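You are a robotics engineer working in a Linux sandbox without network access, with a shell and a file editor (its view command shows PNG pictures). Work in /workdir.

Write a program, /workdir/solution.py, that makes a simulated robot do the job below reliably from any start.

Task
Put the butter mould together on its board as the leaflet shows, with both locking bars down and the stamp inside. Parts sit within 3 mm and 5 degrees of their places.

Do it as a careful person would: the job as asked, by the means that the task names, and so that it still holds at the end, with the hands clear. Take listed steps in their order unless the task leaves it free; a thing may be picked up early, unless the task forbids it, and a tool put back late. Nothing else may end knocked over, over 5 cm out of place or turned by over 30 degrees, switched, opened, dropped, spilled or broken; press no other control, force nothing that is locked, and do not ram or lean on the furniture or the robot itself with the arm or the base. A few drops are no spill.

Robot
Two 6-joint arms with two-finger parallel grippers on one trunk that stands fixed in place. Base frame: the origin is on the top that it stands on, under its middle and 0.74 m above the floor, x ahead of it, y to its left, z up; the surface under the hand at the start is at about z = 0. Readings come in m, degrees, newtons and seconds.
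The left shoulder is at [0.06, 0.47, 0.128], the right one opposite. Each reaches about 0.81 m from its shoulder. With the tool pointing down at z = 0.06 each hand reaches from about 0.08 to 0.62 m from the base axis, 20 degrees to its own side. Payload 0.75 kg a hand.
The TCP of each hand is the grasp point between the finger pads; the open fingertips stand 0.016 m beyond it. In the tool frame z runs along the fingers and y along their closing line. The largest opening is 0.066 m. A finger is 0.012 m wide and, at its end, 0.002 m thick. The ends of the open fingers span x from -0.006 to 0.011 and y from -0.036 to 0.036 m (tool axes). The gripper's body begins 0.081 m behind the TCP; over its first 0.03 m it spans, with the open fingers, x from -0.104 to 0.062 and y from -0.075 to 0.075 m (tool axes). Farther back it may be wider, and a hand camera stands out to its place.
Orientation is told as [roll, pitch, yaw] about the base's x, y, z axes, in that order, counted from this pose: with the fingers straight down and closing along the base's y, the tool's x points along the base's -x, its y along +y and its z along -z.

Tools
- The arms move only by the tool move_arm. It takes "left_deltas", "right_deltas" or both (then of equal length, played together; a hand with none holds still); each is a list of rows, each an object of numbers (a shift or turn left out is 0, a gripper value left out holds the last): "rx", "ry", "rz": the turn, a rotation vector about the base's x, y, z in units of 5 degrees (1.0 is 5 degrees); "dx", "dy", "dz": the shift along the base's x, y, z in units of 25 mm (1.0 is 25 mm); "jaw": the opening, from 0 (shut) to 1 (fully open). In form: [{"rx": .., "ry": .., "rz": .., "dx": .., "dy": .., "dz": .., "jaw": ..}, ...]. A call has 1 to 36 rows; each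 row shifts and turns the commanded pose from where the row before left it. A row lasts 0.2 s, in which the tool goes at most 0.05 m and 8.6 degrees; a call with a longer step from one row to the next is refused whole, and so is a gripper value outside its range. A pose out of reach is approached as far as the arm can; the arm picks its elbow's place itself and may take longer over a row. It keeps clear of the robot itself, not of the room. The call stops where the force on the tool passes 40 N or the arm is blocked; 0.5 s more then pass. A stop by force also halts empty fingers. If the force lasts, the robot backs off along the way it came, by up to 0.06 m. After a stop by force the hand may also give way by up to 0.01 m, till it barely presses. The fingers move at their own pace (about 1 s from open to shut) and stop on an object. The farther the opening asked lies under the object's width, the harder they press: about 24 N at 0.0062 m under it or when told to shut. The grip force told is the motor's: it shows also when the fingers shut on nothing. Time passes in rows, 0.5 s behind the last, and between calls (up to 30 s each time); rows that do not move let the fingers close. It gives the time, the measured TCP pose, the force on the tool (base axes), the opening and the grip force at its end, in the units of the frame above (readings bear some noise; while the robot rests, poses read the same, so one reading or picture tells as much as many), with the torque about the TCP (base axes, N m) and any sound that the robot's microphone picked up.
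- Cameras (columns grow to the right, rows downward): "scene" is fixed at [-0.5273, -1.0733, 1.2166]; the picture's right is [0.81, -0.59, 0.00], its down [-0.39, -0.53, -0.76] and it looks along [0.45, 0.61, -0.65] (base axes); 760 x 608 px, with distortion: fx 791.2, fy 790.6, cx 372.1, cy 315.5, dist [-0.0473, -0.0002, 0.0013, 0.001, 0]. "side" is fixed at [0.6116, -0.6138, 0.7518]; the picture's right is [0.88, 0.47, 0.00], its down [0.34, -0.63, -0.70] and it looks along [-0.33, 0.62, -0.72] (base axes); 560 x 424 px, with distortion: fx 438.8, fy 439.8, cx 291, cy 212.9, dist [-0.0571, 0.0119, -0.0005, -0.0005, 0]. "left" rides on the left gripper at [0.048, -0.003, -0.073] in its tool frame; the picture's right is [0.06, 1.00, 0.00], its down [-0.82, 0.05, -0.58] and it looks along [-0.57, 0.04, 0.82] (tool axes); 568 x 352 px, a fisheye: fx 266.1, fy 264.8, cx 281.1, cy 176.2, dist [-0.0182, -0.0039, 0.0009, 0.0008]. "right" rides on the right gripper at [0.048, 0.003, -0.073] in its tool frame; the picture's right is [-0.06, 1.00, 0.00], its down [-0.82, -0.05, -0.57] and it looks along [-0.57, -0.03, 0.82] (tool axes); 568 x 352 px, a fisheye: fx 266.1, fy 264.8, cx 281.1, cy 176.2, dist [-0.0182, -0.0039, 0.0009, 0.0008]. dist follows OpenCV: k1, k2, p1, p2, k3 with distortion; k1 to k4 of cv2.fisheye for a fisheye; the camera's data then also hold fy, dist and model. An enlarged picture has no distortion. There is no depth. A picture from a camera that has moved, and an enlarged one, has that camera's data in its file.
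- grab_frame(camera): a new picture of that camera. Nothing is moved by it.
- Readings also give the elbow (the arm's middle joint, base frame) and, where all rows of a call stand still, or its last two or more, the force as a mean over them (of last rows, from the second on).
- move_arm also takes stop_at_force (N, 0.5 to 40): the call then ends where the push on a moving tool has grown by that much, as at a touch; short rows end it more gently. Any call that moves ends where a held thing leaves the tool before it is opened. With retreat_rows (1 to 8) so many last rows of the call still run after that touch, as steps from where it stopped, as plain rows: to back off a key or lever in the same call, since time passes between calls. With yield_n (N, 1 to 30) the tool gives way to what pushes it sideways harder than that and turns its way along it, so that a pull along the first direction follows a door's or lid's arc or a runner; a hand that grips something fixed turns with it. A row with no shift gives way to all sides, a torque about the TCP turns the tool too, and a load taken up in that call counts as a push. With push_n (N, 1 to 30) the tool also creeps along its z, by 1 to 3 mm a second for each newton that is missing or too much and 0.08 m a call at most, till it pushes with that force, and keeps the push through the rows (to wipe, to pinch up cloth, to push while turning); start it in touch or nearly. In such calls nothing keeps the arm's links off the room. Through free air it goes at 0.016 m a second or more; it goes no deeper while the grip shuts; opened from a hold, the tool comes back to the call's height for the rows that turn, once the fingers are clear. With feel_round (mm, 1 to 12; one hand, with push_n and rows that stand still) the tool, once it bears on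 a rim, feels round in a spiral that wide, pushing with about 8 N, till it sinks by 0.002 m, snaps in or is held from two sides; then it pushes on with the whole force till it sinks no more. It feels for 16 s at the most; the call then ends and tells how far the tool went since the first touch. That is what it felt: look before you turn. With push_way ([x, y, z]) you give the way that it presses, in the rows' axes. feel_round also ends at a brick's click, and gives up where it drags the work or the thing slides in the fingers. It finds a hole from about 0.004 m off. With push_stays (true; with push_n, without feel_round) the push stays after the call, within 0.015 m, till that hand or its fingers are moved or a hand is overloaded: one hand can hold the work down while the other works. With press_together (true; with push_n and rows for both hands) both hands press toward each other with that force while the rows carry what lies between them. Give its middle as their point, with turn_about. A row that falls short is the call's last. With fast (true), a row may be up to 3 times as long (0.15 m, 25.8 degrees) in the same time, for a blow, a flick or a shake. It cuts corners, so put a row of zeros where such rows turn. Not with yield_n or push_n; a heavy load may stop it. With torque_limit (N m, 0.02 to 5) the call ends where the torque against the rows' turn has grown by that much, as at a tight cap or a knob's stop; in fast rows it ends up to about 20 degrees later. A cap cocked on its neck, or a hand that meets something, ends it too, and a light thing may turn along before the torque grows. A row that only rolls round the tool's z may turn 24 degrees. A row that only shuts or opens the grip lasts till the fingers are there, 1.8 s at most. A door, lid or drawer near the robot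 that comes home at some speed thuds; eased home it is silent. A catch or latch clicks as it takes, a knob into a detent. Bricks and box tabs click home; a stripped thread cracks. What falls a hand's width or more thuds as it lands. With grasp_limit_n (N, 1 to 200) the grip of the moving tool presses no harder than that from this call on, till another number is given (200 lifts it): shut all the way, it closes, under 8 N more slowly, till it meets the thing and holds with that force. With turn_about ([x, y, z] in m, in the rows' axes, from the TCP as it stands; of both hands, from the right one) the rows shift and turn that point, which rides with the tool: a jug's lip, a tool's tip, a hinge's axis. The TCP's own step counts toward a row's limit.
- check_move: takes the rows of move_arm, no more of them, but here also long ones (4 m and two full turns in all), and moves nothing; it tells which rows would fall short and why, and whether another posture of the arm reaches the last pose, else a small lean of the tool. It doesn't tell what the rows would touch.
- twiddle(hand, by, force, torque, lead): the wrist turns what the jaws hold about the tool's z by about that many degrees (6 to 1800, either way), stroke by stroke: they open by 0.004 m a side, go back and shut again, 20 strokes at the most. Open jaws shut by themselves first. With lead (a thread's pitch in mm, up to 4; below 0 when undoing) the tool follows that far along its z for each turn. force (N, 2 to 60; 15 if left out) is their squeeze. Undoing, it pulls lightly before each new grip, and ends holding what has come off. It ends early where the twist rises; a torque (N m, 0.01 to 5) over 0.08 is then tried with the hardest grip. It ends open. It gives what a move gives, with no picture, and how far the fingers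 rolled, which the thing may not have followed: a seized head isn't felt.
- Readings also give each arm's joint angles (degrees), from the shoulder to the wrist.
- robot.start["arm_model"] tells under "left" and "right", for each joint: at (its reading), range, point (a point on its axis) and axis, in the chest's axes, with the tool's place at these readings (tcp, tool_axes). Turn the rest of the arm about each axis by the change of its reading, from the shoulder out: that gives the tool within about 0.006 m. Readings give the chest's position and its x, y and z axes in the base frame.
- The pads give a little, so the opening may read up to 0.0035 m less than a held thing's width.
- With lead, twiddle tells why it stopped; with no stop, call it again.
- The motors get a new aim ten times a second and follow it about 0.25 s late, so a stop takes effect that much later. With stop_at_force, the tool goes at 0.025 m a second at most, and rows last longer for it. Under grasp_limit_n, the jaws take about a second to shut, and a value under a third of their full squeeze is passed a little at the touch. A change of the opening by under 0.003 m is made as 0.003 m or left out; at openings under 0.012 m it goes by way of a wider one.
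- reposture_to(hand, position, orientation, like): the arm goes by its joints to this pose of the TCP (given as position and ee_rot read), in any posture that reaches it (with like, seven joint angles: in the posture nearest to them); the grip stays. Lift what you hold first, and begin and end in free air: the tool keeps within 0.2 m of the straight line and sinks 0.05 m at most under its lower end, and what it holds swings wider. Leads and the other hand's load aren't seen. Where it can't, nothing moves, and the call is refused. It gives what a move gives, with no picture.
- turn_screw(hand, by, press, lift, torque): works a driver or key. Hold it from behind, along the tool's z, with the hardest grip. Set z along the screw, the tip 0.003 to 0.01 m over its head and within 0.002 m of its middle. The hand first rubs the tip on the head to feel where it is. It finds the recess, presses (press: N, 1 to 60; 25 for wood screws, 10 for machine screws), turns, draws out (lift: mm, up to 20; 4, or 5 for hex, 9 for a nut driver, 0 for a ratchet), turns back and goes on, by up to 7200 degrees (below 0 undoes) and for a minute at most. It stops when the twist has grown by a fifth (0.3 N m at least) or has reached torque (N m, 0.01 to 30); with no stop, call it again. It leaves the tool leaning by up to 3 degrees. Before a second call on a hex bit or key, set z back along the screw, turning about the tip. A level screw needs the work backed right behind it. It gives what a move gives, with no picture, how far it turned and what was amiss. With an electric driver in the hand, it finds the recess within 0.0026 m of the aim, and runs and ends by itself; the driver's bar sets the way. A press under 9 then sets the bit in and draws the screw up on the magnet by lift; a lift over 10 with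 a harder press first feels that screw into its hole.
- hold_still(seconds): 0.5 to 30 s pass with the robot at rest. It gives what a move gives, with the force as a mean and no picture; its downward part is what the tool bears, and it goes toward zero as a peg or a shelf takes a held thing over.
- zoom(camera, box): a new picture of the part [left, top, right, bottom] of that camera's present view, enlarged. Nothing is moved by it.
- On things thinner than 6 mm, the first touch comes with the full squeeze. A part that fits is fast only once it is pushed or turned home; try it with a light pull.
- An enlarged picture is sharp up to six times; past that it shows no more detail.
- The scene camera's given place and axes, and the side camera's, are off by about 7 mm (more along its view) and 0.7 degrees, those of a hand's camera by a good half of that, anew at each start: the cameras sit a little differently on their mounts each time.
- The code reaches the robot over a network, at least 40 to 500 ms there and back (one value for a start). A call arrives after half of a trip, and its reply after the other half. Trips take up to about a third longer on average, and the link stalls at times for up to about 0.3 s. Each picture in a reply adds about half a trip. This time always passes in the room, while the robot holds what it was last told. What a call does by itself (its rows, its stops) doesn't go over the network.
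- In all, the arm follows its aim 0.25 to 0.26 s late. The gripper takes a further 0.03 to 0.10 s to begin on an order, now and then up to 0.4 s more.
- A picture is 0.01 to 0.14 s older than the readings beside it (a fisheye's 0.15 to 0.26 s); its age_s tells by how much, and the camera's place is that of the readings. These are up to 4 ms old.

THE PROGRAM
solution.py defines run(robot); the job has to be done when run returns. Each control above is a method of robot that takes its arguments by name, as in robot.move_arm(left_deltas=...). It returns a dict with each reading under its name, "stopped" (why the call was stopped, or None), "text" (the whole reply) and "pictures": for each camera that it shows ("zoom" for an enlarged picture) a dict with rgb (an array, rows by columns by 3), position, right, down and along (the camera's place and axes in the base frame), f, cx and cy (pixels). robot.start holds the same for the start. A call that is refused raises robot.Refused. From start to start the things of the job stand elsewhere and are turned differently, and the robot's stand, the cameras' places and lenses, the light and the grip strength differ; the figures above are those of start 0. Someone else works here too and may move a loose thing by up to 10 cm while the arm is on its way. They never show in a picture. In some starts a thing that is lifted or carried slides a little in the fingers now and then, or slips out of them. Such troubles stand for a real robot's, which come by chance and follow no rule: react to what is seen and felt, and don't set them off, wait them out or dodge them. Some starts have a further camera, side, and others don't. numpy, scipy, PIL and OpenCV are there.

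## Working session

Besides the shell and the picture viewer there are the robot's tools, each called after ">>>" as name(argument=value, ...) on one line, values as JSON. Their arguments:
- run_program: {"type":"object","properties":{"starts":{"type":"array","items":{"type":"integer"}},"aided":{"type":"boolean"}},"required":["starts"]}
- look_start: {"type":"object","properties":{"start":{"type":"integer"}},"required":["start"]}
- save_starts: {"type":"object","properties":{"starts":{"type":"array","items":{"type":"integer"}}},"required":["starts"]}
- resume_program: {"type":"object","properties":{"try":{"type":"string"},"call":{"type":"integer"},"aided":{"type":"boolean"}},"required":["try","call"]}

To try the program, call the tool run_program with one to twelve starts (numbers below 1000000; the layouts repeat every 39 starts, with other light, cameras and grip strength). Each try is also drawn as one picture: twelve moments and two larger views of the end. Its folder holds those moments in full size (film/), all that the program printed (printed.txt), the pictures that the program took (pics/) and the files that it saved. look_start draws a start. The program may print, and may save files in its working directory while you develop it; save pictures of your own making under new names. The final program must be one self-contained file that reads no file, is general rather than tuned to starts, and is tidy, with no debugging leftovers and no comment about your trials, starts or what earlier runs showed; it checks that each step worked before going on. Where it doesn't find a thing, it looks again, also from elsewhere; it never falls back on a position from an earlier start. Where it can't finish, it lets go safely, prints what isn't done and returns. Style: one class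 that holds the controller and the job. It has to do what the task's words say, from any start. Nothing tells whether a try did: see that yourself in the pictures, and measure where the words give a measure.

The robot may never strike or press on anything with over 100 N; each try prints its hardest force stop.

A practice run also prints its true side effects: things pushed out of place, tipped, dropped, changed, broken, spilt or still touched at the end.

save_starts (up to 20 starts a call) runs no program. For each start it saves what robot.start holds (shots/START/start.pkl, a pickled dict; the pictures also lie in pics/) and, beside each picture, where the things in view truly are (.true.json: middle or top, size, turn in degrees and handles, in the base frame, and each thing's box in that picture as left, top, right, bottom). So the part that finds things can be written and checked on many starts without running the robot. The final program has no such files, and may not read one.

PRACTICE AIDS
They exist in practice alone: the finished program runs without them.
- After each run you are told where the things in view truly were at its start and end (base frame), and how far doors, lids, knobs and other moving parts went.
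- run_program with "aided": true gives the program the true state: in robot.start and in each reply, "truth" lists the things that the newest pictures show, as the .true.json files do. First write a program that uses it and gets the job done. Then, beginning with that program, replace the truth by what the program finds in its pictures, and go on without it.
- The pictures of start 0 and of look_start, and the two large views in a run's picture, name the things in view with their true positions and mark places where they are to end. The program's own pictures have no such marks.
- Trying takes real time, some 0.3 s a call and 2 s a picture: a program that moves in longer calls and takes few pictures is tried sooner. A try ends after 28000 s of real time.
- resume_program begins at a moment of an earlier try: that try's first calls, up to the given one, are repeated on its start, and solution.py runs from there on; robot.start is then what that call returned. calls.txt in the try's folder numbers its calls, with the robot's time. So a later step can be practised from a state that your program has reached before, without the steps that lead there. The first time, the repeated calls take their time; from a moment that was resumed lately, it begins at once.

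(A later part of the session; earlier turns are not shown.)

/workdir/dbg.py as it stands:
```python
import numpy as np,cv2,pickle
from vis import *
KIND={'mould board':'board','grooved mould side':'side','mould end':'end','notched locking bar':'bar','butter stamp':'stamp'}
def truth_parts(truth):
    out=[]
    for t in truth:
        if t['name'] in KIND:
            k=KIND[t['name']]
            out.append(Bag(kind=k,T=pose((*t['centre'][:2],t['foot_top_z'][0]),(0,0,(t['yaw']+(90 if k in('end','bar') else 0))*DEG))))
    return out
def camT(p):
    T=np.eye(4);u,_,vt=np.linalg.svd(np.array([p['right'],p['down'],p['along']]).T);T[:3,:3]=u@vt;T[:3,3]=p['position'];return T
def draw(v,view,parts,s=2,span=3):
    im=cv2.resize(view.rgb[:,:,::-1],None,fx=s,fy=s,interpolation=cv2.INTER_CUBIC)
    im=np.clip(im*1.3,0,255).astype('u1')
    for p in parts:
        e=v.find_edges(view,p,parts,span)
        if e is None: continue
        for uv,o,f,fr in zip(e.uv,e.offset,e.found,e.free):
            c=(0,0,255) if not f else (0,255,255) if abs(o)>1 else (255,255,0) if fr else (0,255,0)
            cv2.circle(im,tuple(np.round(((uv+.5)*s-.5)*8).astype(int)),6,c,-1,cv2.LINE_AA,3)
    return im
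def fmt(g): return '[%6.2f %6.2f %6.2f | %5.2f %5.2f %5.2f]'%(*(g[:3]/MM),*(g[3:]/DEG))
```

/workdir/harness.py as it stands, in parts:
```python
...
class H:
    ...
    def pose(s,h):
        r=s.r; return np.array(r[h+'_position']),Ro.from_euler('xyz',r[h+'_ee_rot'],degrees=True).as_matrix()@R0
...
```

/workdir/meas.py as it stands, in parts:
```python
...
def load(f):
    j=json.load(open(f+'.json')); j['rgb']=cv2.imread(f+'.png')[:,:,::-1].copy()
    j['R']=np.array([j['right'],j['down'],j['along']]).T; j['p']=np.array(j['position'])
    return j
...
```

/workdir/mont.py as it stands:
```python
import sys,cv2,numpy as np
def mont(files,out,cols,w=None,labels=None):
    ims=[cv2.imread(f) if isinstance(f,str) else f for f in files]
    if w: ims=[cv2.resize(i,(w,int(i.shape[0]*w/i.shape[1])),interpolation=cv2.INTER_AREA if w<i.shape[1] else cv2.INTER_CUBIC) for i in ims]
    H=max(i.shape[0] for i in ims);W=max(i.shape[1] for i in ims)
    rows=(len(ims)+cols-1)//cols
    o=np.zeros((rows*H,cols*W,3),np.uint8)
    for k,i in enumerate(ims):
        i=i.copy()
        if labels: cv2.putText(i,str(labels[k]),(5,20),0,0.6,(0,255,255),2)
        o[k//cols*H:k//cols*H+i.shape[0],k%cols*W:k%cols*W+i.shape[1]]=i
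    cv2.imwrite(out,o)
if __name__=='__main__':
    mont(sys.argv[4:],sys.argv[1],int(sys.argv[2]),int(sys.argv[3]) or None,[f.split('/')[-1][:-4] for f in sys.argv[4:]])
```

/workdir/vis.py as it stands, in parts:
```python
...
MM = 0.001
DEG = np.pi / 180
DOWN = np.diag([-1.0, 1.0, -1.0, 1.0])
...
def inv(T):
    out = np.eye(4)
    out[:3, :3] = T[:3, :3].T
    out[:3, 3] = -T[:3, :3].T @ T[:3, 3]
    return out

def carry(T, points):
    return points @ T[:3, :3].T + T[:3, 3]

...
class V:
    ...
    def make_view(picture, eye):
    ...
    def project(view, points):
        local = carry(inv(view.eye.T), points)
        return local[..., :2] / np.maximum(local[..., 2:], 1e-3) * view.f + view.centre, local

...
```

View /workdir/m.png

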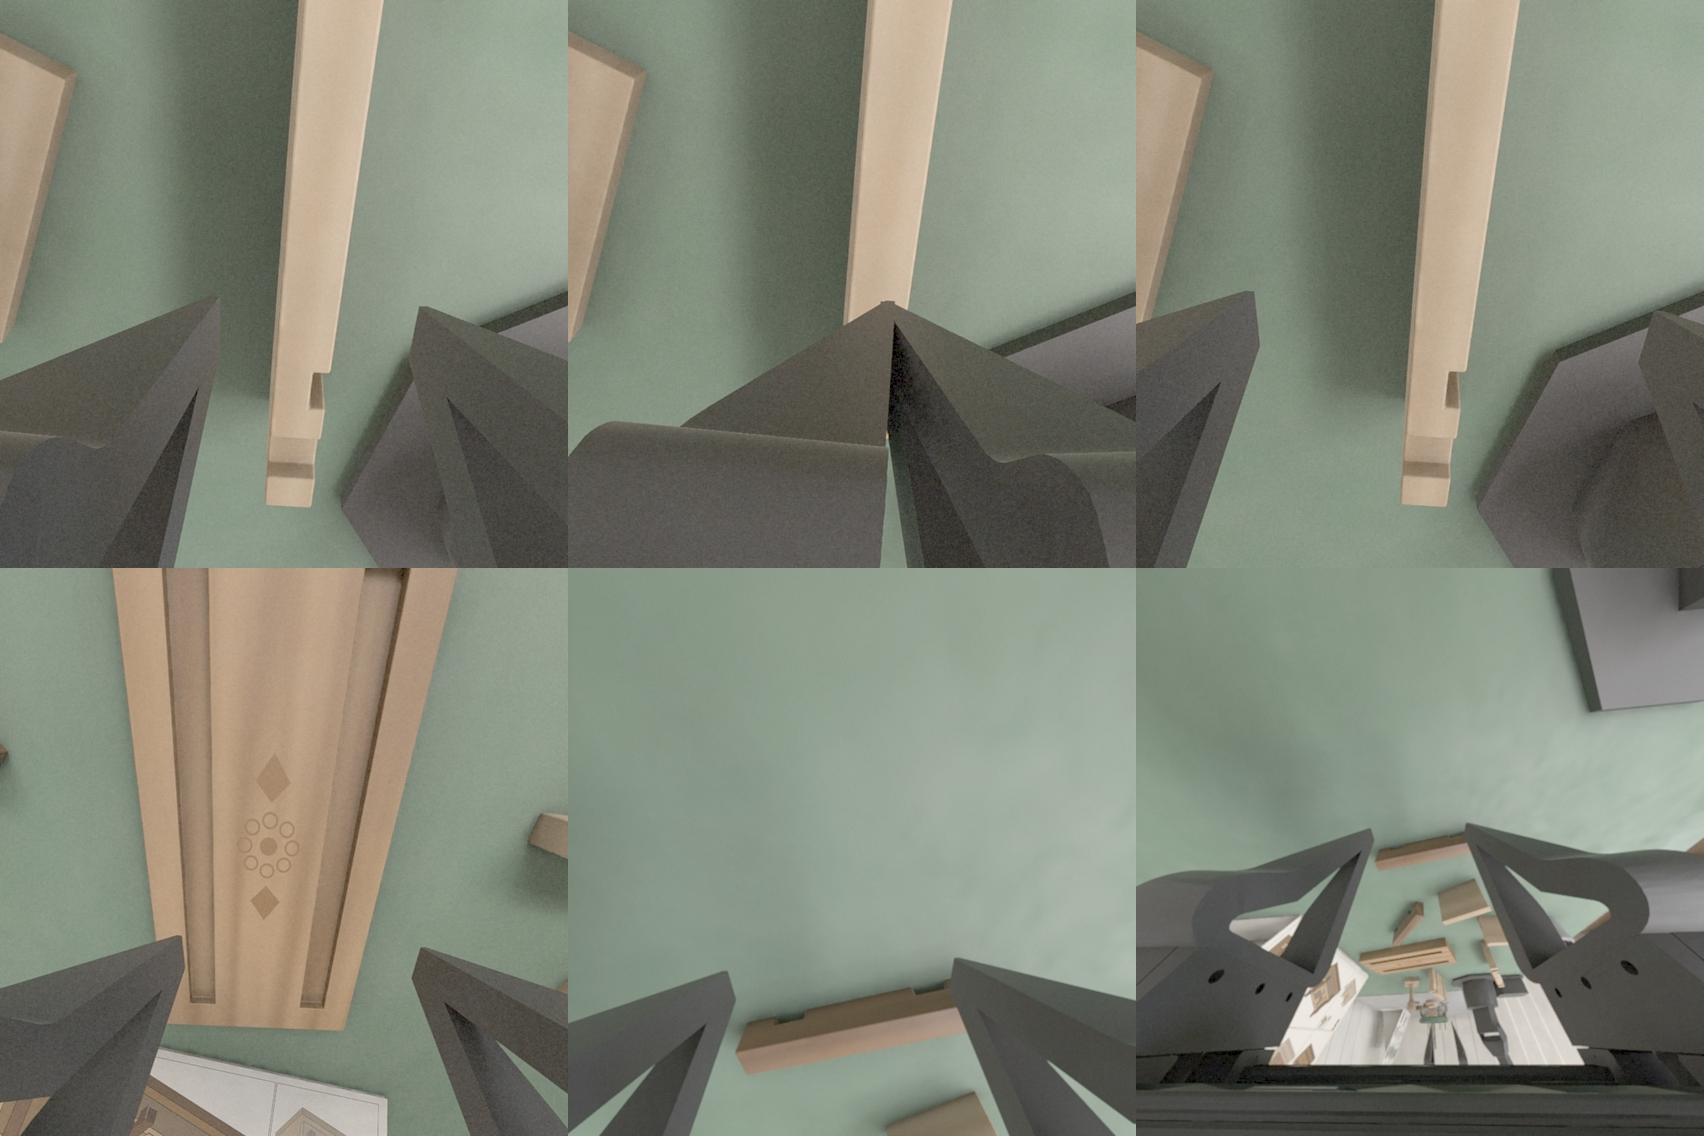

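```bash
cd /workdir; cat > t6.py <<'E'
from dbg import *
from scipy.optimize import least_squares
L,truth,start=pickle.load(open('runs/006_start31/log.pkl','rb'))
def rp(r,h): 
    T=np.eye(4);T[:3,:3]=Rotation.from_euler('xyz',r[h+'_ee_rot'],degrees=True).as_matrix();T=T@DOWN;T[:3,3]=r[h+'_position'];return T
for h in('left','right'):
    Ms=[];
    for s in range(39):
        st=pickle.load(open(f'shots/{s}/start.pkl','rb'));Ms.append(inv(rp(st,h))@camT(st['pictures'][h]))
    Ms=np.array(Ms);print(h,np.round(Ms.mean(0)[:3],4),np.round(Ms.std(0)[:3,3],5), np.round(Ms.std(0)[:3,2],4))
    for i in ((3,26,27,28) if h=='left' else (31,32)): print(np.round((inv(rp(L[i]['r'],h))@camT(L[i]['pic']))[:3,3],4))
    M=Ms.mean(0)
    pts={'left':[(3,.066,[(181,937-568),(184,970-568),(421,948-568),(412,978-568)]),(26,.033,[(219,297),(219,354),(420,306),(411,358)])],
         'right':[(32,.066,[(729-568,971-568),(736-568,999-568),(955-568,958-568),(950-568,987-568)])]}[h]
    def res(x):
        r=[]
        for i,w,uv in pts:
            p=L[i]['pic'];P=np.array([[.006,-w/2,.016],[x[3],-w/2,.016],[.006,w/2,.016],[x[3],w/2,.016]])
            c=(P-M[:3,3]-x[:3])@M[:3,:3];r+=list((c[:,:2]/c[:,2:]*p['f']+[p['cx'],p['cy']]-uv).ravel())
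        return r
    o=least_squares(res,[0,0,0,-.006]);print('offset',np.round(o.x*1000,1),np.round(o.fun,1))
    def ray(i,uv):
        p=L[i]['pic'];return M[:3,:3]@[(uv[0]-p['cx'])/p['f'],(uv[1]-p['cy'])/p['f'],1]
    c=M[:3,3]+o.x[:3]
    def ony(i,uv,y): d=ray(i,uv);return np.round((c+d*(y-c[1])/d[1])*1000,1)
    if h=='left':
        print('back edge',ony(3,(128,567),-.033),ony(3,(478,567),.033),ony(26,(174,567),-.0165),ony(26,(473,567),.0165))
        # outer front edge: planes through camera, relative to pad plane
        N=[];
        for i,w,sg,a,b in[(26,.033,-1,(214,296),(0,380)),(28,.066,-1,(1247-1136,291),(0,329)),(27,0,-1,(880-568,303),(682-568,426)),(3,.066,-1,(177,936-568),(0,985-568)),(3,.066,1,(426,948-568),(567,1008-568)),(26,.033,1,(428,307),(567,375))]:
            n=np.cross(ray(i,a),ray(i,b));n/=np.linalg.norm(n);cc=c-[0,sg*w/2,0];f=np.array([1,sg,1]);N.append(np.r_[n*f,-(n@cc)])
        N=np.array(N)
        for z in(.016,0,-.015):
            x=np.linalg.lstsq(N[:,:2],-N[:,2]*z-N[:,3],rcond=None);print(z,np.round(x[0]*1000,1),np.round((N@np.r_[x[0],z,1])*1000,2))
E
python3 t6.py
```

```text
left [[ 5.980e-02 -8.166e-01 -5.742e-01  4.750e-02]
 [ 9.982e-01  4.880e-02  3.450e-02 -2.700e-03]
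 [-2.000e-04 -5.752e-01  8.180e-01 -7.360e-02]] [0.00055 0.00059 0.00026] [0.0008 0.001  0.0006]
[ 0.0488 -0.003  -0.0737]
[ 0.0481 -0.002  -0.0738]
[ 0.0482 -0.002  -0.0735]
[ 0.0482 -0.002  -0.0736]
offset [ 2.2 -7.9 -4.6 -4.1] [ 0.2 -1.8  0.1 -2.   0.6  0.4 -0.3  1.9  0.5 -0.4 -0.2 -3.1  0.8  1.6
 -1.6  2.9]
back edge [ -8.5 -33.  -36.8] [-10.3  33.  -32.6] [  7.3 -16.5 -41.7] [ -6.3  16.5 -28.1]
0.016 [6.  1.1] [0.05 0.1  0.   0.25 0.21 0.19]
0 [8.5 9.1] [-0.36  0.14  0.05 -0.44 -0.33 -0.27]
-0.015 [10.8 16.6] [-0.74  0.17  0.09 -1.09 -0.84 -0.69]
right [[-6.000e-02 -8.165e-01 -5.743e-01  4.790e-02]
 [ 9.982e-01 -4.920e-02 -3.430e-02  2.700e-03]
 [-2.000e-04 -5.753e-01  8.180e-01 -7.250e-02]] [0.00045 0.00037 0.00019] [0.0008 0.0009 0.0006]
[ 0.0472  0.0023 -0.0723]
[ 0.0473  0.0023 -0.0723]
offset [-4.2  0.8  2.6 -3.4] [-0.6 -0.1  0.6 -0.4 -0.3  0.2  0.4  0.3]
```

```bash
cd /workdir; cat > t7.py <<'E'
from dbg import *
from mont import mont
L,truth,start=pickle.load(open('runs/006_start31/log.pkl','rb'))
v=V(); parts,eyes=pickle.load(open('fit31.pkl','rb'))
def rp(r,h): 
    T=np.eye(4);T[:3,:3]=Rotation.from_euler('xyz',r[h+'_ee_rot'],degrees=True).as_matrix();T=T@DOWN;T[:3,3]=r[h+'_position'];return T
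ims=[]
def box(im,view,T,lo,hi,c):
    P=np.array(list(itertools.product(*zip(lo,hi))))*MM;uv=v.project(view,carry(T,P))[0].astype(int)
    for a in range(8):
        for b in(1,2,4):
            if not a&b: cv2.line(im,tuple(uv[a]),tuple(uv[a|b]),c,1)
for i in(12,18,21):
    view=v.make_view(L[i]['pic'],eyes['scene']);im=(255*(view.rgb[:,:,::-1]/255)**.6).astype('u1')
    T=rp(L[i]['r'],'left');T=pose((.0035,.0005,.005))@T;T[:3,:3]=Rotation.from_rotvec(np.array([1.5,-1.2,.6])*DEG).as_matrix()@T[:3,:3]
    box(im,view,T,(-30,-75,-111),(30,75,-78),(0,255,255));box(im,view,T,(-125,-25,-150),(-30,25,-85),(0,0,255));box(im,view,T,(-14,-62,-78),(20,62,-35),(0,255,0));box(im,view,T,(35,-12,-90),(62,12,-62),(255,255,0))
    box(im,view,T,(-30,-35,-230),(30,35,-111),(255,0,255))
    ims.append(im)
for s,c in((0,'scene'),(21,'scene'),(36,'scene')):
    st=pickle.load(open(f'shots/{s}/start.pkl','rb'));p=st['pictures'][c];view=v.make_view(p,Bag(T=camT(p)));im=view.rgb[:,:,::-1].copy()
    for x,z,r in[(0,0,.045),(0,.045,.045),(0,.08,.03),(-.05,.2,.02),(-.1,.32,.02),(-.15,.44,.02),(-.2,.56,.02)]:
        a=np.linspace(0,7,40);uv=v.project(view,np.c_[x+r*np.cos(a),r*np.sin(a),z+0*a])[0].astype(int);cv2.polylines(im,[uv],True,(0,255,255))
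    ims.append(im)
mont(ims,'m.png',3,660)
E
python3 t7.py
```

```text
(no output)
```

View /workdir/m.png

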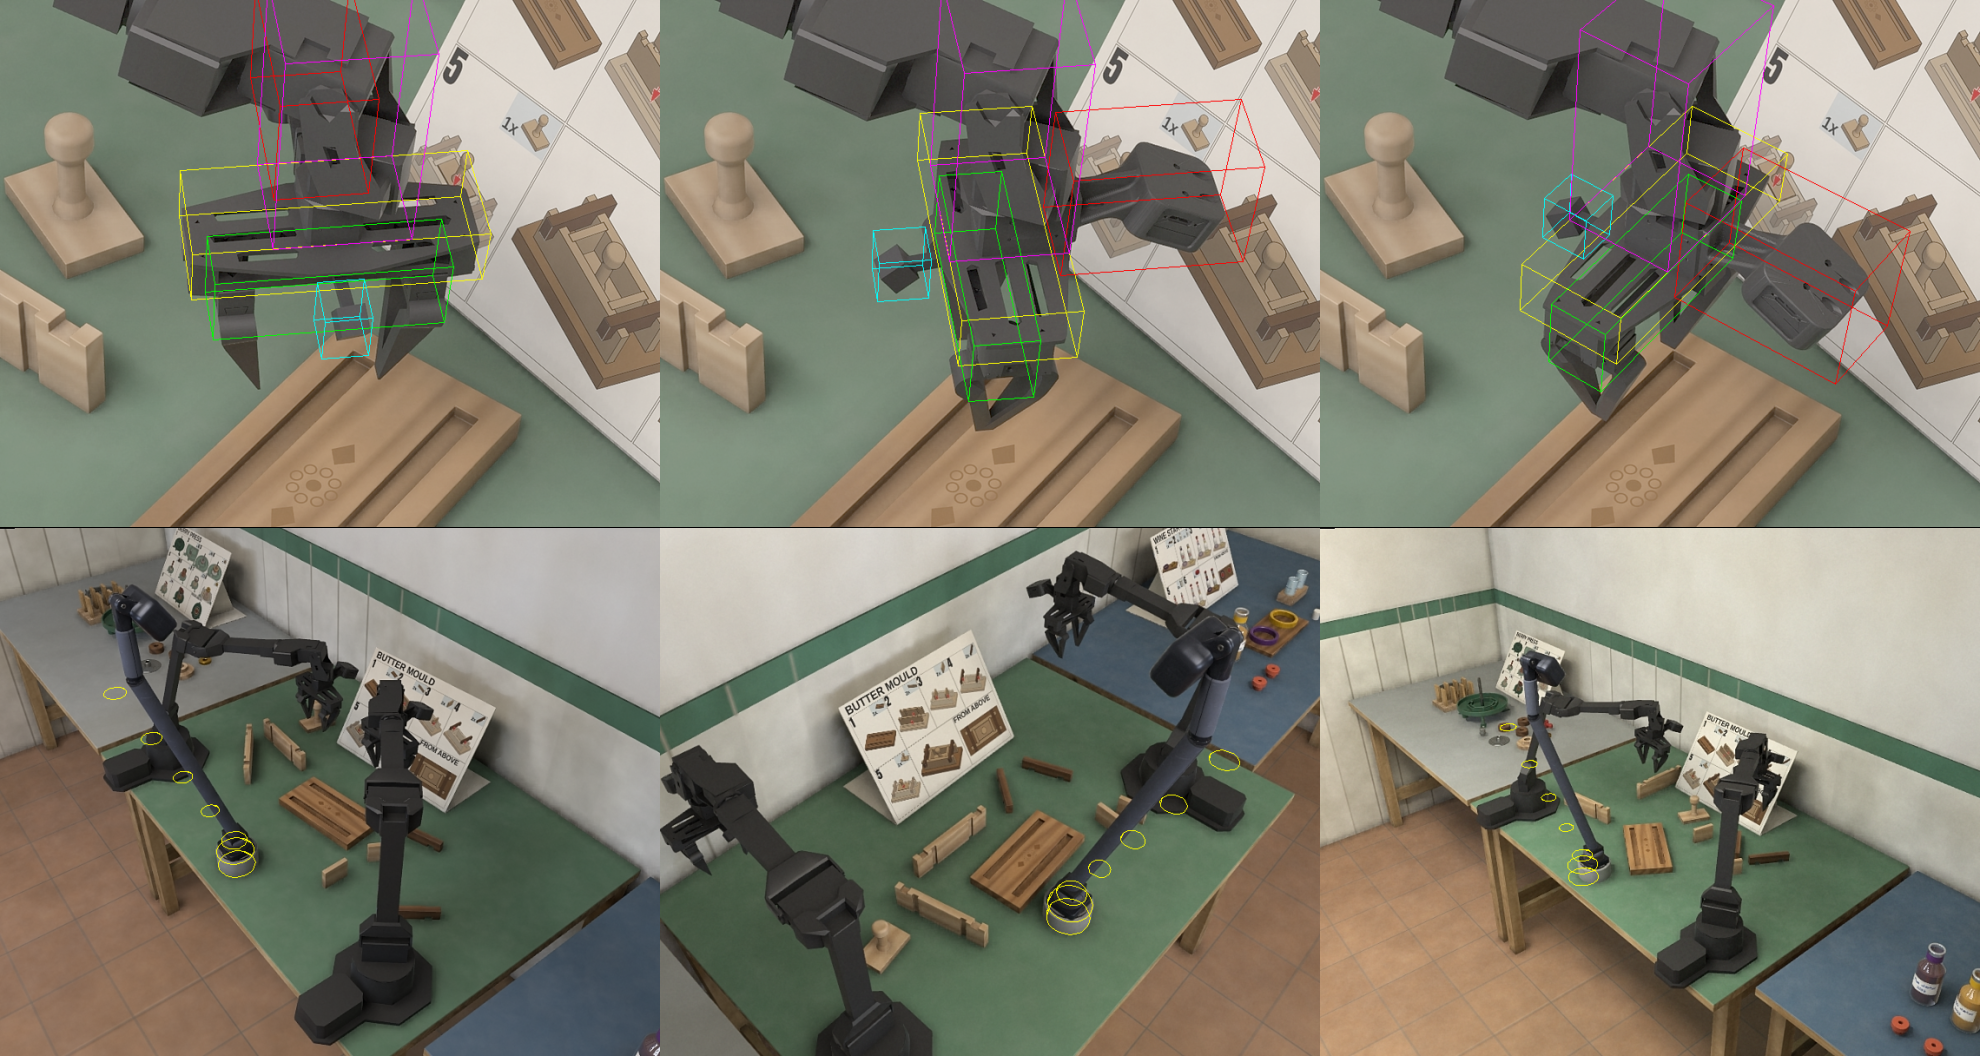

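```bash
cd /workdir && ls && cat vis.py
```

```text
dbg.py
fit31.pkl
harness.py
lay.py
lay0.png
lay1.png
m.png
m0.png
m1.png
m2.png
meas.py
mont.py
pics
runs
shots
solution.py
start0
t1.py
t2.py
t3.py
t4.py
t5.py
t6.py
t7.py
vis.py
import itertools
from types import SimpleNamespace as Bag
import cv2
import numpy as np
from scipy.spatial.transform import Rotation

MM = 0.001
DEG = np.pi / 180
DOWN = np.diag([-1.0, 1.0, -1.0, 1.0])
# Size (length, thickness, height) and cut-outs (x, y and z ranges, mirrored by the signs), in mm.
SHAPES = {
    "board": ((250, 130, 22), [((-105.6, 105.6), (s * 29.4, s * 46.6), (14, 22)) for s in (-1, 1)]),
    "side": ((210, 16, 60), [cut for s in (-1, 1) for cut in (
        ((s * 49.4, s * 62.6), (3, 8), (0, 60)), ((s * 74.4, s * 91.6), (-8, 8), (52, 60)))]),
    "end": ((69, 12, 52), []),
    "bar": ((128, 16, 28), [((s * 29.4, s * 46.6), (-8, 8), (0, 10)) for s in (-1, 1)]),
    "stamp": ((97, 58, 14), []),
}
HANDLE = [(13, 12, 19), (9, 19, 62), (16, 62, 84)]
BEVEL = 0.8 * MM

def pose(xyz=(0, 0, 0), turn=(0, 0, 0)):
    T = np.eye(4)
    T[:3, :3] = Rotation.from_rotvec(turn).as_matrix()
    T[:3, 3] = xyz
    return T

def inv(T):
    out = np.eye(4)
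    out[:3, :3] = T[:3, :3].T
    out[:3, 3] = -T[:3, :3].T @ T[:3, 3]
    return out

def carry(T, points):
    return points @ T[:3, :3].T + T[:3, 3]

def gap(A, B):
    """Shift and turn of pose B, told in the axes of pose A."""
    D = inv(A) @ B
    return np.r_[D[:3, 3], Rotation.from_matrix(D[:3, :3]).as_rotvec()]

def spread(shift, turn):
    return np.r_[np.broadcast_to(shift, 3) * MM, np.broadcast_to(turn, 3) * DEG]

class V:
    def __init__(self):
        self.models = {kind: self.build_model(kind) for kind in SHAPES}

    @staticmethod
    def build_model(kind):
        size, cuts = SHAPES[kind]
        lo, hi = np.array([-size[0] / 2, -size[1] / 2, 0]), np.array([size[0] / 2, size[1] / 2, size[2]])
        cuts = [np.sort(cut, axis=1) for cut in cuts]
        grid = [np.unique([lo[a], hi[a]] + [v for cut in cuts for v in cut[a]]) for a in range(3)]
        mids = np.stack(np.meshgrid(*[(g[1:] + g[:-1]) / 2 for g in grid], indexing="ij"), -1)
        full = np.ones(mids.shape[:3], bool)
        for cut in cuts:
            full &= ~((mids > cut[:, 0]) & (mids < cut[:, 1])).all(-1)
        boxes = [[[g[i] for g, i in zip(grid, cell)], [g[i + 1] for g, i in zip(grid, cell)]] for cell in np.argwhere(full)]
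        padded = np.pad(full, 1)
        rows, axes = [], np.eye(3)
        for a in range(3):
            b, c = (a + 1) % 3, (a + 2) % 3
            cells = padded.transpose(a, b, c)
            for j, k in itertools.product(range(len(grid[b])), range(len(grid[c]))):
                at = 0
                for key, run in itertools.groupby(tuple(q.ravel()) for q in cells[1:-1, j:j + 2, k:k + 2]):
                    start, at = at, at + len(list(run))
                    if sum(key) not in (1, 3):
                        continue
                    convex = sum(key) == 1
                    odd = key.index(convex)
                    sb, sc = (np.array([odd // 2, odd % 2]) * 2 - 1) * (-1 if convex else 1)
                    ends = grid[a][start] + 1.5, grid[a][at] - 1.5
                    count = max(2, int((ends[1] - ends[0]) / 2))
                    edge = rows[-1][-1] + 1 if rows else 0
                    for t in np.linspace(*ends, count):
                        point = axes[a] * t + axes[b] * grid[b][j] + axes[c] * grid[c][k]
                        rows.append(np.r_[point * MM, axes[a], axes[b] * sb, axes[c] * sc, convex, edge])
        if kind == "stamp":
            boxes += [[[-r, -r, z0], [r, r, z1]] for r, z0, z1 in HANDLE]
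        rows = np.array(rows)
        return Bag(size=np.array(size) * MM, boxes=np.array(boxes) * MM, point=rows[:, :3], along=rows[:, 3:6],
                   face1=rows[:, 6:9], face2=rows[:, 9:12], convex=rows[:, 12] > 0, edge=rows[:, 13].astype(int))

    @staticmethod
    def make_view(picture, eye):
        rgb = cv2.GaussianBlur(picture["rgb"].astype(np.float32), (0, 0), 0.7)
        r, g, b = cv2.split(rgb)
        soft = cv2.GaussianBlur(rgb, (0, 0), 1.0)
        sr, sg, sb = cv2.split(soft)
        red, blue = (sr - sg) / (sr + sg + 6), (sg - sb) / (sg + sb + 6)
        wood = (red > 0.03) & (red + blue > 0.13)
        table = (red < -0.06) & (blue > 0.0)
        grey = (np.abs(red) < 0.05) & (red + blue < 0.09) & (sg < 75)
        robot = cv2.dilate(cv2.morphologyEx(grey.astype(np.uint8), cv2.MORPH_OPEN, np.ones((5, 5))), np.ones((7, 7)))
        return Bag(eye=eye, f=picture["f"], centre=np.array([picture["cx"], picture["cy"]]), rgb=picture["rgb"],
                   size=np.array(rgb.shape[1::-1]), tones=cv2.merge([(r + g + b) / 3, 1.5 * (r - g)]),
                   wood=wood, table=table, robot=robot > 0)

    @staticmethod
    def project(view, points):
        local = carry(inv(view.eye.T), points)
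        return local[..., :2] / np.maximum(local[..., 2:], 1e-3) * view.f + view.centre, local

    def ray_hits(self, origin, points, parts):
        """Where the rays from origin through the points first enter a part (1 is at the point), and last leave one."""
        first, last = np.full(len(points), np.inf), np.zeros(len(points))
        for part in parts:
            back = inv(part.T)
            o = carry(back, origin)
            step = 1 / (carry(back, points) - o + 1e-12)
            boxes = self.models[part.kind].boxes
            a, b = (boxes[:, 0].min(0) - o) * step, (boxes[:, 1].max(0) - o) * step
            near = np.flatnonzero(np.minimum(a, b).max(1) < np.maximum(a, b).min(1))
            a, b = (boxes[:, 0, None] - o) * step[near], (boxes[:, 1, None] - o) * step[near]
            enter, leave = np.minimum(a, b).max(2), np.maximum(a, b).min(2)
            hit = (enter < leave) & (enter > 0)
            first[near] = np.minimum(first[near], np.where(hit, enter, np.inf).min(0))
            last[near] = np.maximum(last[near], np.where(hit, leave, 0).max(0))
        return first, last

    def visible_edges(self, view, part, parts):
        m, R, origin = self.models[part.kind], part.T[:3, :3], view.eye.T[:3, 3]
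        point = carry(part.T, m.point)
        uv, local = self.project(view, point)
        sight = origin - point
        reach = np.linalg.norm(sight, axis=1)
        sight /= reach[:, None]
        n1, n2 = m.face1 @ R.T, m.face2 @ R.T
        c1, c2 = (n1 * sight).sum(1), (n2 * sight).sum(1)
        keep = np.where(m.convex, np.maximum(c1, c2) > 0, np.minimum(c1, c2) > 0)
        keep &= (local[:, 2] > 0.02) & (uv > 6).all(1) & (uv < view.size - 7).all(1)
        keep = np.flatnonzero(keep)
        keep = keep[~view.robot[uv[keep, 1].astype(int), uv[keep, 0].astype(int)]]
        point, sight, reach, n1, n2, c1, c2, local = (x[keep] for x in (point, sight, reach, n1, n2, c1, c2, local))
        across = np.cross(m.along[keep] @ R.T, sight)
        slant = np.linalg.norm(across, axis=1)
        across /= slant[:, None] + 1e-9
        across *= np.where(((n1 + n2) * across).sum(1) < 0, -1, 1)[:, None]
        outline = m.convex[keep] & (np.minimum(c1, c2) <= 0)
        pixel = reach / view.f
        first, last = self.ray_hits(origin, point + across * (outline * 2.5 * pixel)[:, None], parts)
        seen = self.ray_hits(origin, point + (n1 + n2) * 0.1 * MM, parts)[0] > 1 - 0.3 * MM / reach
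        seen &= (first > 1 - 1.5 * MM / reach) & (slant > 0.25)
        rounding = np.where(outline[:, None], across, (n1 + n2) / np.sqrt(2)) - n1 - n2
        point = point + BEVEL * rounding * m.convex[keep, None]
        normal = (across @ view.eye.T[:3, :3])[:, :2]
        normal /= np.linalg.norm(normal, axis=1, keepdims=True) + 1e-9
        return Bag(point=carry(inv(part.T), point[seen]), normal=normal[seen], outline=outline[seen], edge=m.edge[keep][seen],
                   free=(outline & (last == 0))[seen], scale=(view.f / local[:, 2])[seen], index=keep[seen],
                   convex=m.convex[keep][seen], grazing=np.minimum(np.abs(c1), np.abs(c2))[seen])

    def find_edges(self, view, part, parts, span):
        """Looks across each visible model edge for the step in the picture; span is in pixels."""
        e = self.visible_edges(view, part, parts)
        if len(e.point) == 0:
            return None
        uv = self.project(view, carry(part.T, e.point))[0]
        steps = np.arange(-np.ceil(span) - 2, np.ceil(span) + 2.01, 0.5)
        line = uv[:, None] + steps[:, None] * e.normal[:, None]
        tangent = e.normal[:, None, ::-1] * [1, -1]
        profile = sum(cv2.remap(view.tones, (line + k * tangent).astype(np.float32), None, cv2.INTER_LINEAR,
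                                borderMode=cv2.BORDER_REPLICATE) for k in (-1.5, 0, 1.5)) / 3
        slope = (profile[:, 3:] + profile[:, 2:-1] - profile[:, 1:-2] - profile[:, :-3]) / 2
        steps = (steps[3:] + steps[:-3]) / 2
        strength = np.where(e.free[:, None], np.maximum(-slope[..., 1], 0), np.linalg.norm(slope, axis=2))
        mid, at = strength[:, 1:-1], steps[1:-1]
        peak = (mid >= strength[:, :-2]) & (mid > strength[:, 2:]) & (mid > 2.0)
        best = (peak * np.minimum(mid, 25) * np.exp(-(at / span) ** 2)).argmax(1)
        rows = np.arange(len(best))
        a, b, c = (strength[rows, best + k] for k in range(3))
        e.offset = at[best] + 0.25 * (a - c) / np.minimum(a - 2 * b + c, -1e-6)
        e.found = peak[rows, best] & (np.abs(e.offset) <= span)
        e.strength = b
        e.target = uv + e.normal * e.offset[:, None]
        e.uv = uv
        return e

    def adjust(self, views, parts, bodies, ties, spans, others=()):
        """Moves the bodies (cameras, parts) till model edges lie on the pictures' edges and the ties are kept."""
        column = {id(body): 6 * k for k, body in enumerate(bodies)}
        size = 6 * len(bodies)
        for span in spans:
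            matches = [(view, part, self.find_edges(view, part, list(parts) + list(others), span)) for view in views for part in parts]
            matches = [match for match in matches if match[2] is not None]
            for step in range(4):
                H, g = np.eye(size) * 1e-6, np.zeros(size)
                for view, part, e in matches:
                    world = carry(part.T, e.point)
                    uv, local = self.project(view, world)
                    e.miss = ((uv - e.target) * e.normal).sum(1)
                    use = e.found & (e.free if span > 4 else True)
                    slope = np.c_[e.normal, -(e.normal * local[:, :2]).sum(1) / local[:, 2]] * (view.f / local[:, 2:])
                    J = np.zeros((len(uv), size))
                    if id(view.eye) in column:
                        J[:, column[id(view.eye)]:][:, :6] = -np.c_[slope, np.cross(local, slope)]
                    if id(part) in column:
                        own = slope @ view.eye.T[:3, :3].T @ part.T[:3, :3]
                        J[:, column[id(part)]:][:, :6] = np.c_[own, np.cross(e.point, own)]
                    sigma = np.hypot(0.3, 0.12 * MM * e.scale) * np.where(e.outline, 1, 2) + 0.1 * max(span - 3, 0)
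                    width = np.maximum(1.5 * sigma, span / (1 + step) / 2)
                    share = np.sqrt(np.maximum(np.bincount(e.edge)[e.edge], 4))
                    weight = use * np.minimum(e.strength / 8, 1) / sigma ** 2 / share / (1 + (e.miss / width) ** 2) ** 2
                    H += J.T @ (J * weight[:, None])
                    g += J.T @ (weight * e.miss)
                for body, base, expected, sigma in ties:
                    home = expected if base is None else base.T @ expected
                    J = np.zeros((6, size))
                    turn = home[:3, :3].T @ body.T[:3, :3]
                    if id(body) in column:
                        J[:, column[id(body)]:][:, :6] = np.kron(np.eye(2), turn)
                    if id(base) in column:
                        lever = carry(inv(base.T), body.T[:3, 3])
                        block = np.kron(np.eye(2), -expected[:3, :3].T)
                        block[:3, 3:] = -expected[:3, :3].T @ np.cross(np.eye(3), lever).T
                        J[:, column[id(base)]:][:, :6] = block
                    J /= sigma[:, None]
                    H += J.T @ J
                    g += J.T @ (gap(home, body.T) / sigma)
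                move = -np.linalg.solve(H, g)
                for body, delta in zip(bodies, move.reshape(-1, 6)):
                    body.T = body.T @ pose(delta[:3], delta[3:])
        self.cov = np.linalg.inv(H)
        return matches
```

```bash
cd /workdir && cat dbg.py harness.py mont.py && cat lay.py | head -80
```

```text
import numpy as np,cv2,pickle
from vis import *
KIND={'mould board':'board','grooved mould side':'side','mould end':'end','notched locking bar':'bar','butter stamp':'stamp'}
def truth_parts(truth):
    out=[]
    for t in truth:
        if t['name'] in KIND:
            k=KIND[t['name']]
            out.append(Bag(kind=k,T=pose((*t['centre'][:2],t['foot_top_z'][0]),(0,0,(t['yaw']+(90 if k in('end','bar') else 0))*DEG))))
    return out
def camT(p):
    T=np.eye(4);u,_,vt=np.linalg.svd(np.array([p['right'],p['down'],p['along']]).T);T[:3,:3]=u@vt;T[:3,3]=p['position'];return T
def draw(v,view,parts,s=2,span=3):
    im=cv2.resize(view.rgb[:,:,::-1],None,fx=s,fy=s,interpolation=cv2.INTER_CUBIC)
    im=np.clip(im*1.3,0,255).astype('u1')
    for p in parts:
        e=v.find_edges(view,p,parts,span)
        if e is None: continue
        for uv,o,f,fr in zip(e.uv,e.offset,e.found,e.free):
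            c=(0,0,255) if not f else (0,255,255) if abs(o)>1 else (255,255,0) if fr else (0,255,0)
            cv2.circle(im,tuple(np.round(((uv+.5)*s-.5)*8).astype(int)),6,c,-1,cv2.LINE_AA,3)
    return im
def fmt(g): return '[%6.2f %6.2f %6.2f | %5.2f %5.2f %5.2f]'%(*(g[:3]/MM),*(g[3:]/DEG))
import numpy as np, pickle, time, os
from scipy.spatial.transform import Rotation as Ro
R0=np.diag([-1.,1,-1])
class H:
    def __init__(s,robot):
        s.robot=robot; s.r=robot.start; s.log=[]; s.cmd={h:s.pose(h) for h in('left','right')}
        s.truth=robot.start.get('truth')
    def pose(s,h):
        r=s.r; return np.array(r[h+'_position']),Ro.from_euler('xyz',r[h+'_ee_rot'],degrees=True).as_matrix()@R0
    def show(s,tag,h):
        r=s.r
        open("out.txt","a").write(" ".join(map(str,(tag,'t',r['t'],r[h+'_position'],r[h+'_ee_rot'],r[h+'_wrist_force'],r[h+'_joint angles'],r[h+"_grip_width"],r["stopped"],"\n"))))
    def rows(s,h,rows,tag='',**k):
        s.r=s.robot.move_arm(**{h+'_deltas':rows},**k)
        p,R=s.cmd[h]
        for r in rows:
            p=p+np.array([r.get(a,0) for a in('dx','dy','dz')])*.025
            R=Ro.from_rotvec(np.array([r.get(a,0) for a in('rx','ry','rz')])*5,degrees=True).as_matrix()@R
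        s.cmd[h]=p,R
        s.show(tag,h)
    def row(s,d=(0,0,0),w=(0,0,0)):
        return dict(dx=d[0]/.025,dy=d[1]/.025,dz=d[2]/.025,rx=w[0]/5,ry=w[1]/5,rz=w[2]/5)
    def rel(s,h,d=(0,0,0),w=(0,0,0),n=1,jaw=None,still=0,**k):
        row=s.row(np.array(d)/n,np.array(w)/n)
        if jaw is not None: row['jaw']=jaw
        s.rows(h,[row]*n+[{}]*still,'rel %s %s'%(np.round(d,4),np.round(w,1)),**k)
    def goto(s,h,p,yaw,tilt=0,**k):
        p0,R=s.cmd[h]
        w=Ro.from_matrix(Ro.from_euler('ZY',[yaw,tilt],degrees=True).as_matrix()@R0@R.T).as_rotvec(degrees=True)
        d=np.array(p)-p0
        n=int(max(np.linalg.norm(d)/.03,np.linalg.norm(w)/8))+1
        s.rel(h,d,w,n,**k)
    def z(s,cam,box,tag=''):
        r=s.robot.zoom(camera=cam,box=[int(b) for b in box]);p=r['pictures']['zoom']
        s.log.append(dict(cam=cam,box=box,tag=tag,pic=p,r={k:v for k,v in s.r.items() if k!='pictures'},cmd=dict(s.cmd)))
    def at(s,cam,c,rad,tag=''):
        p=s.robot.start['pictures'][cam]; d=np.array(c)-p['position']; z=d@p['along']
        u=d@p['right']/z*p['f']+p['cx']; v=d@p['down']/z*p['f']+p['cy']; r=rad/z*p['f']
        Hh,W=p['rgb'].shape[:2]
        s.z(cam,[max(0,u-r),max(0,v-r*.8),min(W,u+r),min(Hh,v+r*.8)],tag)
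    def save(s):
        pickle.dump((s.log,s.truth,{k:v for k,v in s.robot.start.items()}),open('log.pkl','wb'))
    def jac(s,h):
        m=s.robot.start['arm_model'][h]; q=np.radians(np.array(s.r[h+'_joint angles'])-m['at'])
        R=np.eye(3);t=np.zeros(3);A=[];P=[]
        for i in(0,1,3,4,5,6):
            a=np.array(m['axis'][i]);p=np.array(m['point'][i]);A.append(R@a);P.append(R@p+t)
            Q=Ro.from_rotvec(a*q[i]).as_matrix(); t=t+R@(p-Q@p); R=R@Q
        tcp=R@m['tcp']+t;A=np.array(A)
        return np.c_[np.cross(A,tcp-np.array(P)),A].T
    def tw(s,v): return s.row(v[:3],np.degrees(v[3:]))
import sys,cv2,numpy as np
def mont(files,out,cols,w=None,labels=None):
    ims=[cv2.imread(f) if isinstance(f,str) else f for f in files]
    if w: ims=[cv2.resize(i,(w,int(i.shape[0]*w/i.shape[1])),interpolation=cv2.INTER_AREA if w<i.shape[1] else cv2.INTER_CUBIC) for i in ims]
    H=max(i.shape[0] for i in ims);W=max(i.shape[1] for i in ims)
    rows=(len(ims)+cols-1)//cols
    o=np.zeros((rows*H,cols*W,3),np.uint8)
    for k,i in enumerate(ims):
        i=i.copy()
        if labels: cv2.putText(i,str(labels[k]),(5,20),0,0.6,(0,255,255),2)
        o[k//cols*H:k//cols*H+i.shape[0],k%cols*W:k%cols*W+i.shape[1]]=i
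    cv2.imwrite(out,o)
if __name__=='__main__':
    mont(sys.argv[4:],sys.argv[1],int(sys.argv[2]),int(sys.argv[3]) or None,[f.split('/')[-1][:-4] for f in sys.argv[4:]])
import json,pickle,glob,numpy as np,cv2
ims=[]
for s in range(39):
    d=pickle.load(open(f'shots/{s}/start.pkl','rb'))
    th={}
    for f in glob.glob(f'shots/{s}/pics/*.true.json'):
        for t in json.load(open(f))['things']:
            th[(t['name'],tuple(t['centre']))]=t
    print(s,list(d['pictures']),np.round(d['pictures']['scene']['position'],2),d['pictures']['scene']['f'],d['pictures']['scene']['rgb'].shape,d['pictures']['left']['rgb'].shape,d['pictures']['left']['f'], d['arm_model']['left']['point'][1], d['chest position'],d['left_position'],d['right_position'])
    for t in sorted(th.values(),key=lambda t:t['name']): print('    ',t['name'],t['centre'],t['size'],t['yaw'],t['tilt']) if s<4 else None
    im=np.full((330,420,3),255,np.uint8)
    P=lambda x,y:(int(210-y*380),int(290-x*380))
    for t in th.values():
        a=np.radians(t['yaw']);R=np.array([[np.cos(a),-np.sin(a)],[np.sin(a),np.cos(a)]])
        c=np.array([[1,1],[1,-1],[-1,-1],[-1,1]])*np.array(t['size'][:2])/2@R.T+t['centre'][:2]
        col={'mould board':(0,100,200),'grooved mould side':(0,0,255),'mould end':(0,160,0),'notched locking bar':(0,0,0),'butter stamp':(255,0,0)}.get(t['name'],(150,150,150))
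        cv2.polylines(im,[np.array([P(*p) for p in c])],True,col,1)
        cv2.line(im,P(*t['centre'][:2]),P(*(t['centre'][:2]+R@[0.03,0])),col,1)
    for h in('left','right'):
        cv2.circle(im,P(*d['arm_model'][h]['point'][1][:2]),25,(0,0,0),1)
    cv2.circle(im,P(0,0),12,(0,0,0),1)
    cv2.putText(im,str(s),(5,20),0,0.7,(0,0,0),2)
    cv2.rectangle(im,(0,0),(419,329),(0,0,0),1)
    ims.append(im)
ims.append(ims[0]*0)
for k in range(2):
    cv2.imwrite(f'lay{k}.png',np.vstack([np.hstack(ims[k*20+r*4:k*20+r*4+4]) for r in range(5)]))
```

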